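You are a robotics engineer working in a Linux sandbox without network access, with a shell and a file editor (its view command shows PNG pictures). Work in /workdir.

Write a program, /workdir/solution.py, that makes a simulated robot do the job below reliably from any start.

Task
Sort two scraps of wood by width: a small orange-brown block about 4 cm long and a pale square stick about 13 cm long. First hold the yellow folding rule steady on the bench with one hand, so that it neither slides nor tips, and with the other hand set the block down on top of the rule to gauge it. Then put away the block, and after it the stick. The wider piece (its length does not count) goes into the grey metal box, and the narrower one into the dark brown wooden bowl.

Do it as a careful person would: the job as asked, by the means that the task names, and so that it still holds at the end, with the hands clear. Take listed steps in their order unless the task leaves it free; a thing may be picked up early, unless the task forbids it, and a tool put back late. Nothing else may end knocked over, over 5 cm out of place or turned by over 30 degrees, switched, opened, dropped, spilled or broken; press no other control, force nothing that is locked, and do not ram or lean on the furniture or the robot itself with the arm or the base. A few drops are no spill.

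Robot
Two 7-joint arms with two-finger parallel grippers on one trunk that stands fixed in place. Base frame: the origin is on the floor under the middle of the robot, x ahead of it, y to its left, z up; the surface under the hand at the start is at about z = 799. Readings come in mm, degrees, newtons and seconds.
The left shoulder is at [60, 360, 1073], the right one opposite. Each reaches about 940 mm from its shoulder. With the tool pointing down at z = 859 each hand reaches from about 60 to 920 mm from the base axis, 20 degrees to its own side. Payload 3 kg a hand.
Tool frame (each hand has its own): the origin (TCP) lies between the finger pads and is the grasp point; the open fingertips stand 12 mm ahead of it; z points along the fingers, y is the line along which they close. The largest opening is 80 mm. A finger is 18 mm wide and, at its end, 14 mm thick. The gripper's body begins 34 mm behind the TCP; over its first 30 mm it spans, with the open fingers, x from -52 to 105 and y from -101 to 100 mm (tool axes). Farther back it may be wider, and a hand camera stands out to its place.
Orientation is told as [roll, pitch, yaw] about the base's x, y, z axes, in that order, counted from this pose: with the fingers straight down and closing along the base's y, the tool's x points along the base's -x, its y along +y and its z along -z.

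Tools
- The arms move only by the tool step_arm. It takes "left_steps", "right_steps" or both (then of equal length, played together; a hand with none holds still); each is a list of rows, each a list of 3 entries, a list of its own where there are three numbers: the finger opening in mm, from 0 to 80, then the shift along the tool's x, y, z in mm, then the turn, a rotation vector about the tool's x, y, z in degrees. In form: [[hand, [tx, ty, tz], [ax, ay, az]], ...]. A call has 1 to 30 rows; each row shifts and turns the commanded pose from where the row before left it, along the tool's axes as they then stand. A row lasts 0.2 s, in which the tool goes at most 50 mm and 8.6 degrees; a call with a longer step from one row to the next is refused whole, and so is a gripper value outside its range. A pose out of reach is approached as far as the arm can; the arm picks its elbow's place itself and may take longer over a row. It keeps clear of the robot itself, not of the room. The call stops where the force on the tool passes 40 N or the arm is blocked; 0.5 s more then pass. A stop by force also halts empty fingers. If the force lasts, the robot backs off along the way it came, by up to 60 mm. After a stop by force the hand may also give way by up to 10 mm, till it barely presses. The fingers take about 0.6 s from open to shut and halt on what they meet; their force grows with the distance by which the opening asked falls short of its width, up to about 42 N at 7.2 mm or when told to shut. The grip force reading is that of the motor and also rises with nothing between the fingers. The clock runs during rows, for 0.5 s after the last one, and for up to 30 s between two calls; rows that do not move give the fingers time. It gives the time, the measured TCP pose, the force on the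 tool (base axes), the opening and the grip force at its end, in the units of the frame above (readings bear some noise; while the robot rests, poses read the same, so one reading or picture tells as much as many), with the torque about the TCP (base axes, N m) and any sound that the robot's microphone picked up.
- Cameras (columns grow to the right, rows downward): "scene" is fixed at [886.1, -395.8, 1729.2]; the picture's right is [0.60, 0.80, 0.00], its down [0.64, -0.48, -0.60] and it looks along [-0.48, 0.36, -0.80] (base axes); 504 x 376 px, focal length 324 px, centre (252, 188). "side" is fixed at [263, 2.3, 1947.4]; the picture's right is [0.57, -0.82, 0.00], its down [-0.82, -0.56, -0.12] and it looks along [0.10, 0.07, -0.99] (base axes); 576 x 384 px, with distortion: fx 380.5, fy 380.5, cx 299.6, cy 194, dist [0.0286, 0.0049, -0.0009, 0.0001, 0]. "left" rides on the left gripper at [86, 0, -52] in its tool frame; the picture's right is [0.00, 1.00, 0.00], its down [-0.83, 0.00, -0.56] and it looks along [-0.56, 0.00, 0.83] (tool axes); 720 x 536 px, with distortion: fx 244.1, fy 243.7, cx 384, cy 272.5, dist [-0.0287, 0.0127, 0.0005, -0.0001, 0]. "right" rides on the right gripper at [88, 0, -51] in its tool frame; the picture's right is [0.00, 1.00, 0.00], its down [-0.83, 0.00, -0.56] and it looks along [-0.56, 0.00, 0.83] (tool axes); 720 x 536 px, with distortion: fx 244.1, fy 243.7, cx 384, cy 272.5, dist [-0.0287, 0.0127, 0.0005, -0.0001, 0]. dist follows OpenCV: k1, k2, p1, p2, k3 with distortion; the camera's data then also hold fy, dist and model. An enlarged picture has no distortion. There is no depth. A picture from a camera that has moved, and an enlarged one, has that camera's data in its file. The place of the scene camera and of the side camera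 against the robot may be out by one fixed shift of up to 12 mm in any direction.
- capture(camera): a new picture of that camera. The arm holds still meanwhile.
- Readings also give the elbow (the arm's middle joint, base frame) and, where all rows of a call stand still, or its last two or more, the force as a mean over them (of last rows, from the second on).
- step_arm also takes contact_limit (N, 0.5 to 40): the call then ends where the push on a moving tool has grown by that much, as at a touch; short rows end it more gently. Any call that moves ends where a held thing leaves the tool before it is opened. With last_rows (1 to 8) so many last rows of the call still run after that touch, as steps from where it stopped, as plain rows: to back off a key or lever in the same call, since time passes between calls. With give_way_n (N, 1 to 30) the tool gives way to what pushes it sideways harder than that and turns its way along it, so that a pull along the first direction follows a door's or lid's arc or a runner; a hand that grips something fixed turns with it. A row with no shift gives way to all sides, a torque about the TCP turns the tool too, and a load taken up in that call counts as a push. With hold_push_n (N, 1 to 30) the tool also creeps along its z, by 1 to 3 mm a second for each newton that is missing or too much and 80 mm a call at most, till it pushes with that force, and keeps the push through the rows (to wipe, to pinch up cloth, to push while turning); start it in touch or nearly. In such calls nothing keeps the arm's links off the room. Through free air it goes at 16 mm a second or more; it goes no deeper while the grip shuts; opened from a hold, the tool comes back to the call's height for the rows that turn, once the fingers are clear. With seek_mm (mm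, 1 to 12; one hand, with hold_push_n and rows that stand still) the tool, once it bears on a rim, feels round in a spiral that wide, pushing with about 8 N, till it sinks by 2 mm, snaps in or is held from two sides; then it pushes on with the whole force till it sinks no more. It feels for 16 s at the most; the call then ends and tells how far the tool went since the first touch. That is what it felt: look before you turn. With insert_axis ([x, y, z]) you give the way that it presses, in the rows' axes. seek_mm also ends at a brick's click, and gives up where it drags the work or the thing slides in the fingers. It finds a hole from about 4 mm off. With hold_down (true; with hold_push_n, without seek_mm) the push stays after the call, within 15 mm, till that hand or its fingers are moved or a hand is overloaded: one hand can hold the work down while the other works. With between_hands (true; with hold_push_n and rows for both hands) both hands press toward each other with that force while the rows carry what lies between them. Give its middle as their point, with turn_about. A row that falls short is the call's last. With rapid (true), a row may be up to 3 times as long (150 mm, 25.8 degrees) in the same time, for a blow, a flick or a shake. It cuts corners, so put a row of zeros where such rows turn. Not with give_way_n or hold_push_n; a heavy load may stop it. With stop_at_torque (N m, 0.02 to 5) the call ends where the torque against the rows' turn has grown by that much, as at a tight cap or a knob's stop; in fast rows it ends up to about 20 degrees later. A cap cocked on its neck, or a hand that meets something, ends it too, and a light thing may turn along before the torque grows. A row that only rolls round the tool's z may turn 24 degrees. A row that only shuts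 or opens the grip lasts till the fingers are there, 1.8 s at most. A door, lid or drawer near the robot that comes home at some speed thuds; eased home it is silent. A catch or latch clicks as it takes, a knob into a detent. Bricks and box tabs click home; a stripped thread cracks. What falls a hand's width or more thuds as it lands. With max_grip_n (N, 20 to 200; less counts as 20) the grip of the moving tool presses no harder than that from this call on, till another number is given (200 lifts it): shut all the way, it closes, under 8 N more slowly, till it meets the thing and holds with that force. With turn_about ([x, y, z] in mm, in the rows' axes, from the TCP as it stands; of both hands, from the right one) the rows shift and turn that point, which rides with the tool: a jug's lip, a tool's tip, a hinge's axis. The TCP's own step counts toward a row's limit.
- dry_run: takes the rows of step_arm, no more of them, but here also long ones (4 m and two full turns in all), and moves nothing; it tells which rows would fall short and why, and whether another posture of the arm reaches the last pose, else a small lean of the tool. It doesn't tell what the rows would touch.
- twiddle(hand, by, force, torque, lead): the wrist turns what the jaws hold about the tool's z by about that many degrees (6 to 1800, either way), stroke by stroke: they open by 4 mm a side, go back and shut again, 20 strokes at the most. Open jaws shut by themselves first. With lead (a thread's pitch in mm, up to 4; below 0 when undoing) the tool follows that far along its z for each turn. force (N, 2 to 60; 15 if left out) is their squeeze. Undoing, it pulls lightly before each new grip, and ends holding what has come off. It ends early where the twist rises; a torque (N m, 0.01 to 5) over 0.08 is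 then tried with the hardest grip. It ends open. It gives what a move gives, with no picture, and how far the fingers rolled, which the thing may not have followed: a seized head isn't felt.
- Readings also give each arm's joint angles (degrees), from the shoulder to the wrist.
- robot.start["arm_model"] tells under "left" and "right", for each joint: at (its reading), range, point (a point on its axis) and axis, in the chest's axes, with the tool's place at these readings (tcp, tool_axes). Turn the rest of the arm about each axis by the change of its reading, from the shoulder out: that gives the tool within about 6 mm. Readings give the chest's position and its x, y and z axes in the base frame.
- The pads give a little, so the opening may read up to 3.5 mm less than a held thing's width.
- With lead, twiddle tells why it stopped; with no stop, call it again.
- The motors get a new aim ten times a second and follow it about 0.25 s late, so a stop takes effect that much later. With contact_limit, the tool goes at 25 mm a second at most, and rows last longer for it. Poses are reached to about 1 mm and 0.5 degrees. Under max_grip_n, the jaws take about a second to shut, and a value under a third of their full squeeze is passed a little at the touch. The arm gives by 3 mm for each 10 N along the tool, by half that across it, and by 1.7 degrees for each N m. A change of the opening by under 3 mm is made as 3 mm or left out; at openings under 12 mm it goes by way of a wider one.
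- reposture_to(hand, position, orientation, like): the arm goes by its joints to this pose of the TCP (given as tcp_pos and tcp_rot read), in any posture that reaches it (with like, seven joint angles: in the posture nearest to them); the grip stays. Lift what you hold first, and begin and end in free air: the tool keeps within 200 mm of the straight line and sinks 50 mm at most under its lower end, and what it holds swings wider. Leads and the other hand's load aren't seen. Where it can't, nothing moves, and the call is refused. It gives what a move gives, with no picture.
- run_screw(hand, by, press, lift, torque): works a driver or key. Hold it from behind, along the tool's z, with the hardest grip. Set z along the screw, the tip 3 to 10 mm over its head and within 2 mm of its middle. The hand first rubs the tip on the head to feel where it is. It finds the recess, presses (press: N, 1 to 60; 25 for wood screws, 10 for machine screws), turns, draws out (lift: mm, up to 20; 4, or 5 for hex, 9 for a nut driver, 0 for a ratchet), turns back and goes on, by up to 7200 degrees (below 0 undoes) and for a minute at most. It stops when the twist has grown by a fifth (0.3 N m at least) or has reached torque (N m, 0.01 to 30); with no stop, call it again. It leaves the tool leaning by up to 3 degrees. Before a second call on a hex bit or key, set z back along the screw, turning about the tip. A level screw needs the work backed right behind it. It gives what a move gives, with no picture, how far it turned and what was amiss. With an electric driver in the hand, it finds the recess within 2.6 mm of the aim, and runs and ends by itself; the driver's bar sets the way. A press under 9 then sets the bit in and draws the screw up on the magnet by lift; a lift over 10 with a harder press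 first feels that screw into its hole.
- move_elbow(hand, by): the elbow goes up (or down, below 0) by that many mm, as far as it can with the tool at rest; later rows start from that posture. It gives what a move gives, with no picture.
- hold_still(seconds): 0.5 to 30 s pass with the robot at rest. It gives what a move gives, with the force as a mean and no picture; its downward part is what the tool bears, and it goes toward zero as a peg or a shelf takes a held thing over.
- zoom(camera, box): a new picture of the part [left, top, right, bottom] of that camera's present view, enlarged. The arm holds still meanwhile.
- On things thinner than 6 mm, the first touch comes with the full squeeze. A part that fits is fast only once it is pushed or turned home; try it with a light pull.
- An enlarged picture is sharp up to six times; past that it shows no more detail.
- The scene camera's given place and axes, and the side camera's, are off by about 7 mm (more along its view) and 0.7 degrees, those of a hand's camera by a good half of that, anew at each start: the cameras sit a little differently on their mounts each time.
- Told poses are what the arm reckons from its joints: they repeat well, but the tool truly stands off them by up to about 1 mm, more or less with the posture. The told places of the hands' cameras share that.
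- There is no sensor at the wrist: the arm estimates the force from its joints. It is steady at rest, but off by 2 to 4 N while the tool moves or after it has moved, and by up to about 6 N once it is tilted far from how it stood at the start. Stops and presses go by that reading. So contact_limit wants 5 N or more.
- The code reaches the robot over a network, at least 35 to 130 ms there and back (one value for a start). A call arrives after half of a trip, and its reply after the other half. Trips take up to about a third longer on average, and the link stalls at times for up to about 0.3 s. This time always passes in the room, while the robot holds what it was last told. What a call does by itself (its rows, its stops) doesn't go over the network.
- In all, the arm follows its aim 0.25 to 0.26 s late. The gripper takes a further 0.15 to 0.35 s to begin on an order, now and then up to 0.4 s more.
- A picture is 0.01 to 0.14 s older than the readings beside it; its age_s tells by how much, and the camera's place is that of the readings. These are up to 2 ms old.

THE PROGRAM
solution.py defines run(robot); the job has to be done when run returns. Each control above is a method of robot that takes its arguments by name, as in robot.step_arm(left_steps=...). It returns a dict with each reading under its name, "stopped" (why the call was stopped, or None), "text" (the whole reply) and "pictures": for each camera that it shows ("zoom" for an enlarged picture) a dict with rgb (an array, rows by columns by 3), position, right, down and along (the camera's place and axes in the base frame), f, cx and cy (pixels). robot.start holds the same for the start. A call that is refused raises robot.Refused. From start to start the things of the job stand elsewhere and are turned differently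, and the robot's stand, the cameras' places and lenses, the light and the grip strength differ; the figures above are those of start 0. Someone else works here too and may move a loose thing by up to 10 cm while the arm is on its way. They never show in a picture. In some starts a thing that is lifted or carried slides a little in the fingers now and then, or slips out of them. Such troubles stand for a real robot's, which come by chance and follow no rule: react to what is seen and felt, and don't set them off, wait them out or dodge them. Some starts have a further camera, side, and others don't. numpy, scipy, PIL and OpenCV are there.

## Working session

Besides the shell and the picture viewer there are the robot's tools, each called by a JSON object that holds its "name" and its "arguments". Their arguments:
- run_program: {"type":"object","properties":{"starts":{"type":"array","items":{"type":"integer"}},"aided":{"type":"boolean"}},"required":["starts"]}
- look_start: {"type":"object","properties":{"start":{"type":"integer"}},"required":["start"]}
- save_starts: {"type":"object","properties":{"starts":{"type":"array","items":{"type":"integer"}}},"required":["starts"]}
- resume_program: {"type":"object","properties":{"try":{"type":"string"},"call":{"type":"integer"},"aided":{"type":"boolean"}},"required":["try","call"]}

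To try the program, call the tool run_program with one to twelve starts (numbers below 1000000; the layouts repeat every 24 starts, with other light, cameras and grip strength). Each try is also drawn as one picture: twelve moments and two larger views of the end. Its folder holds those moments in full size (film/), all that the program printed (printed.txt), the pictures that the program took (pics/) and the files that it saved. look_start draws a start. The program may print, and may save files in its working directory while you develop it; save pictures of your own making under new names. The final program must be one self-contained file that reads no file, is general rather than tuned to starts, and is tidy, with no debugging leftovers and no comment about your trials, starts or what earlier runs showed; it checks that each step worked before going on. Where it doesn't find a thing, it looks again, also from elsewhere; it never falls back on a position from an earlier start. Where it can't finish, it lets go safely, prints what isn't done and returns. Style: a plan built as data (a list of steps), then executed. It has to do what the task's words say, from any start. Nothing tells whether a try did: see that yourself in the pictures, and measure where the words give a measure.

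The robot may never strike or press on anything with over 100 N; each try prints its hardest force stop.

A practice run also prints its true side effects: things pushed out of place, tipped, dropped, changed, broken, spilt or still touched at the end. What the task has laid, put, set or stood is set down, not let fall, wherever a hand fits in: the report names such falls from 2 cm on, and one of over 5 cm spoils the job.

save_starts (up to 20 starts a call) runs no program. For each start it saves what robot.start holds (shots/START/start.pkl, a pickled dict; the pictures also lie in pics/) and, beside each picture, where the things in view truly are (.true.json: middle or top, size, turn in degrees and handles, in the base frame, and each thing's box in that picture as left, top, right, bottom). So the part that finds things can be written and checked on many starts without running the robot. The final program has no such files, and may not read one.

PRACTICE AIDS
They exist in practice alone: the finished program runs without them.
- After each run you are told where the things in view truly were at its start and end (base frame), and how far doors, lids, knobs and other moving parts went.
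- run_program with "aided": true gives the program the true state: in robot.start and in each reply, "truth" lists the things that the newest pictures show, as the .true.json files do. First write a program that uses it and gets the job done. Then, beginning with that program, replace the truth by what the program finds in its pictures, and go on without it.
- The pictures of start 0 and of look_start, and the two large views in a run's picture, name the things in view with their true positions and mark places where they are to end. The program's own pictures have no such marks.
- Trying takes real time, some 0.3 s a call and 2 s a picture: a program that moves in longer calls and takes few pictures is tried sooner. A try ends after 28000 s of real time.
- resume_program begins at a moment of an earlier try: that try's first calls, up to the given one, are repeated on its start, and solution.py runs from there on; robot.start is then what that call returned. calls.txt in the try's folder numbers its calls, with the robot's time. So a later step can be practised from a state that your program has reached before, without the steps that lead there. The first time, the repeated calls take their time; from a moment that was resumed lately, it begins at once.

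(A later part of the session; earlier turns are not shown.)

View /workdir/v/gauge.png

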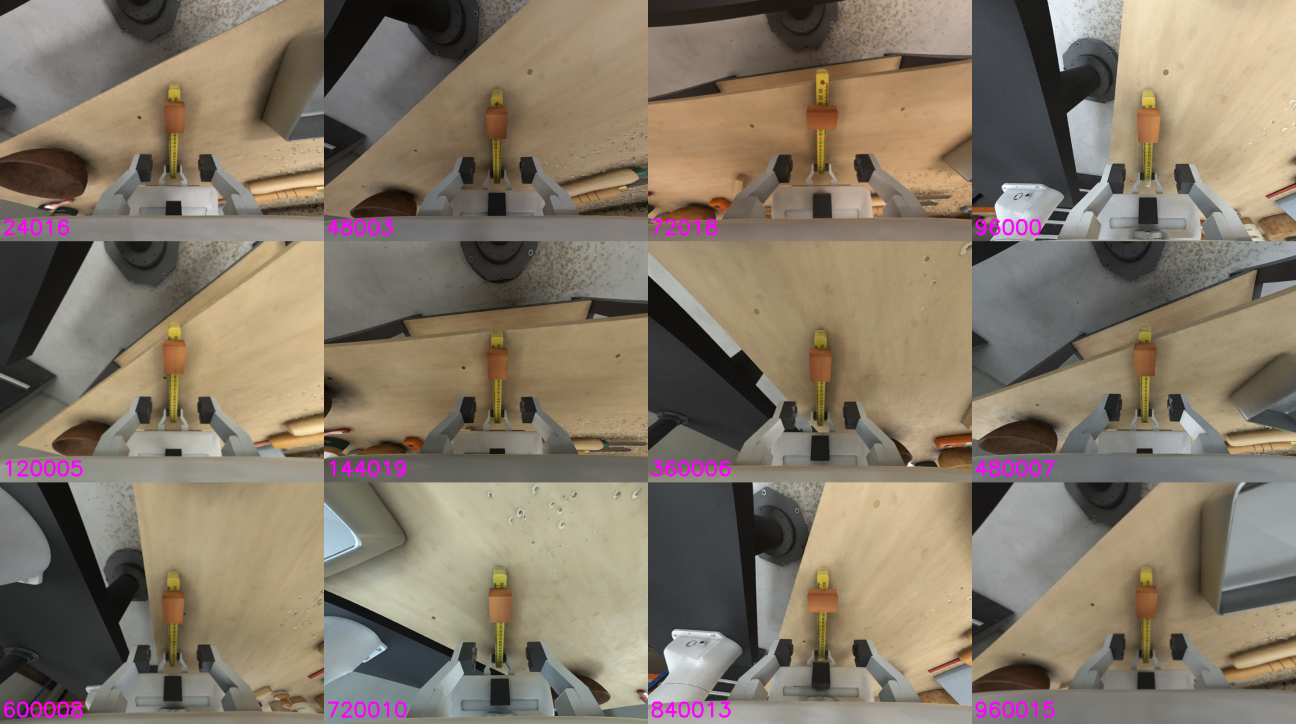

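View /workdir/v/ends.png

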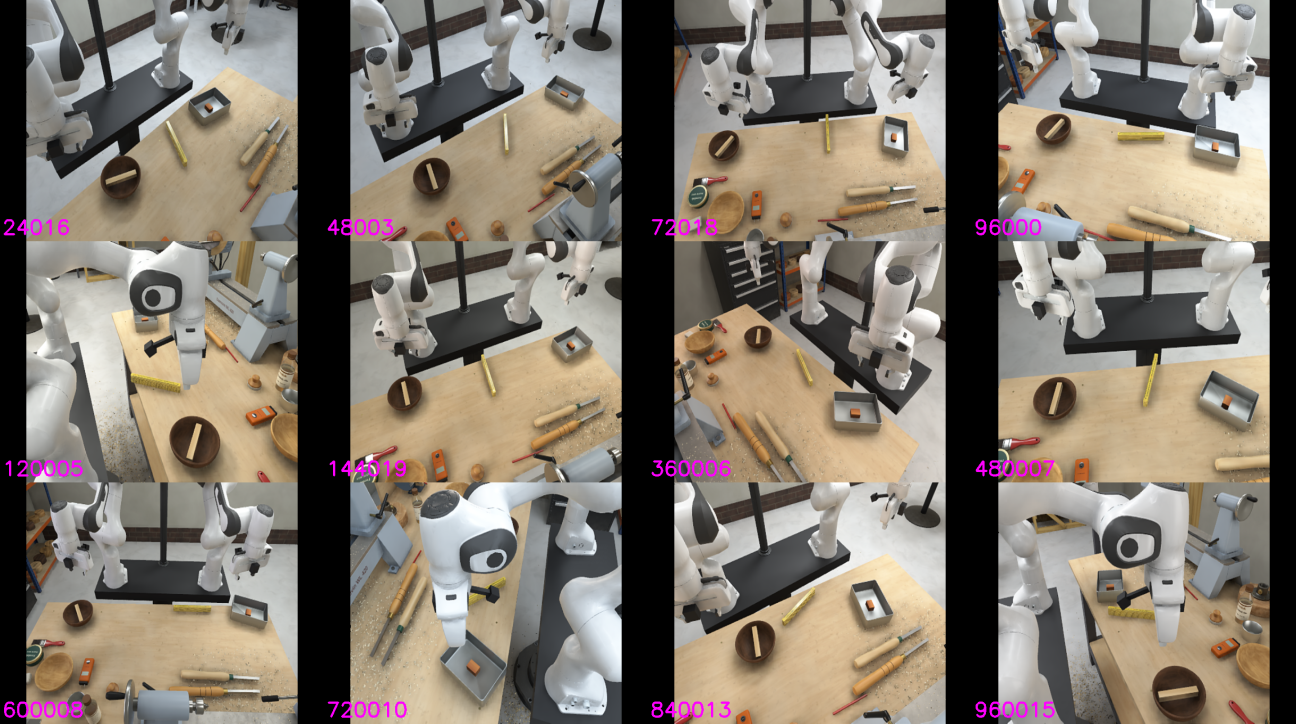

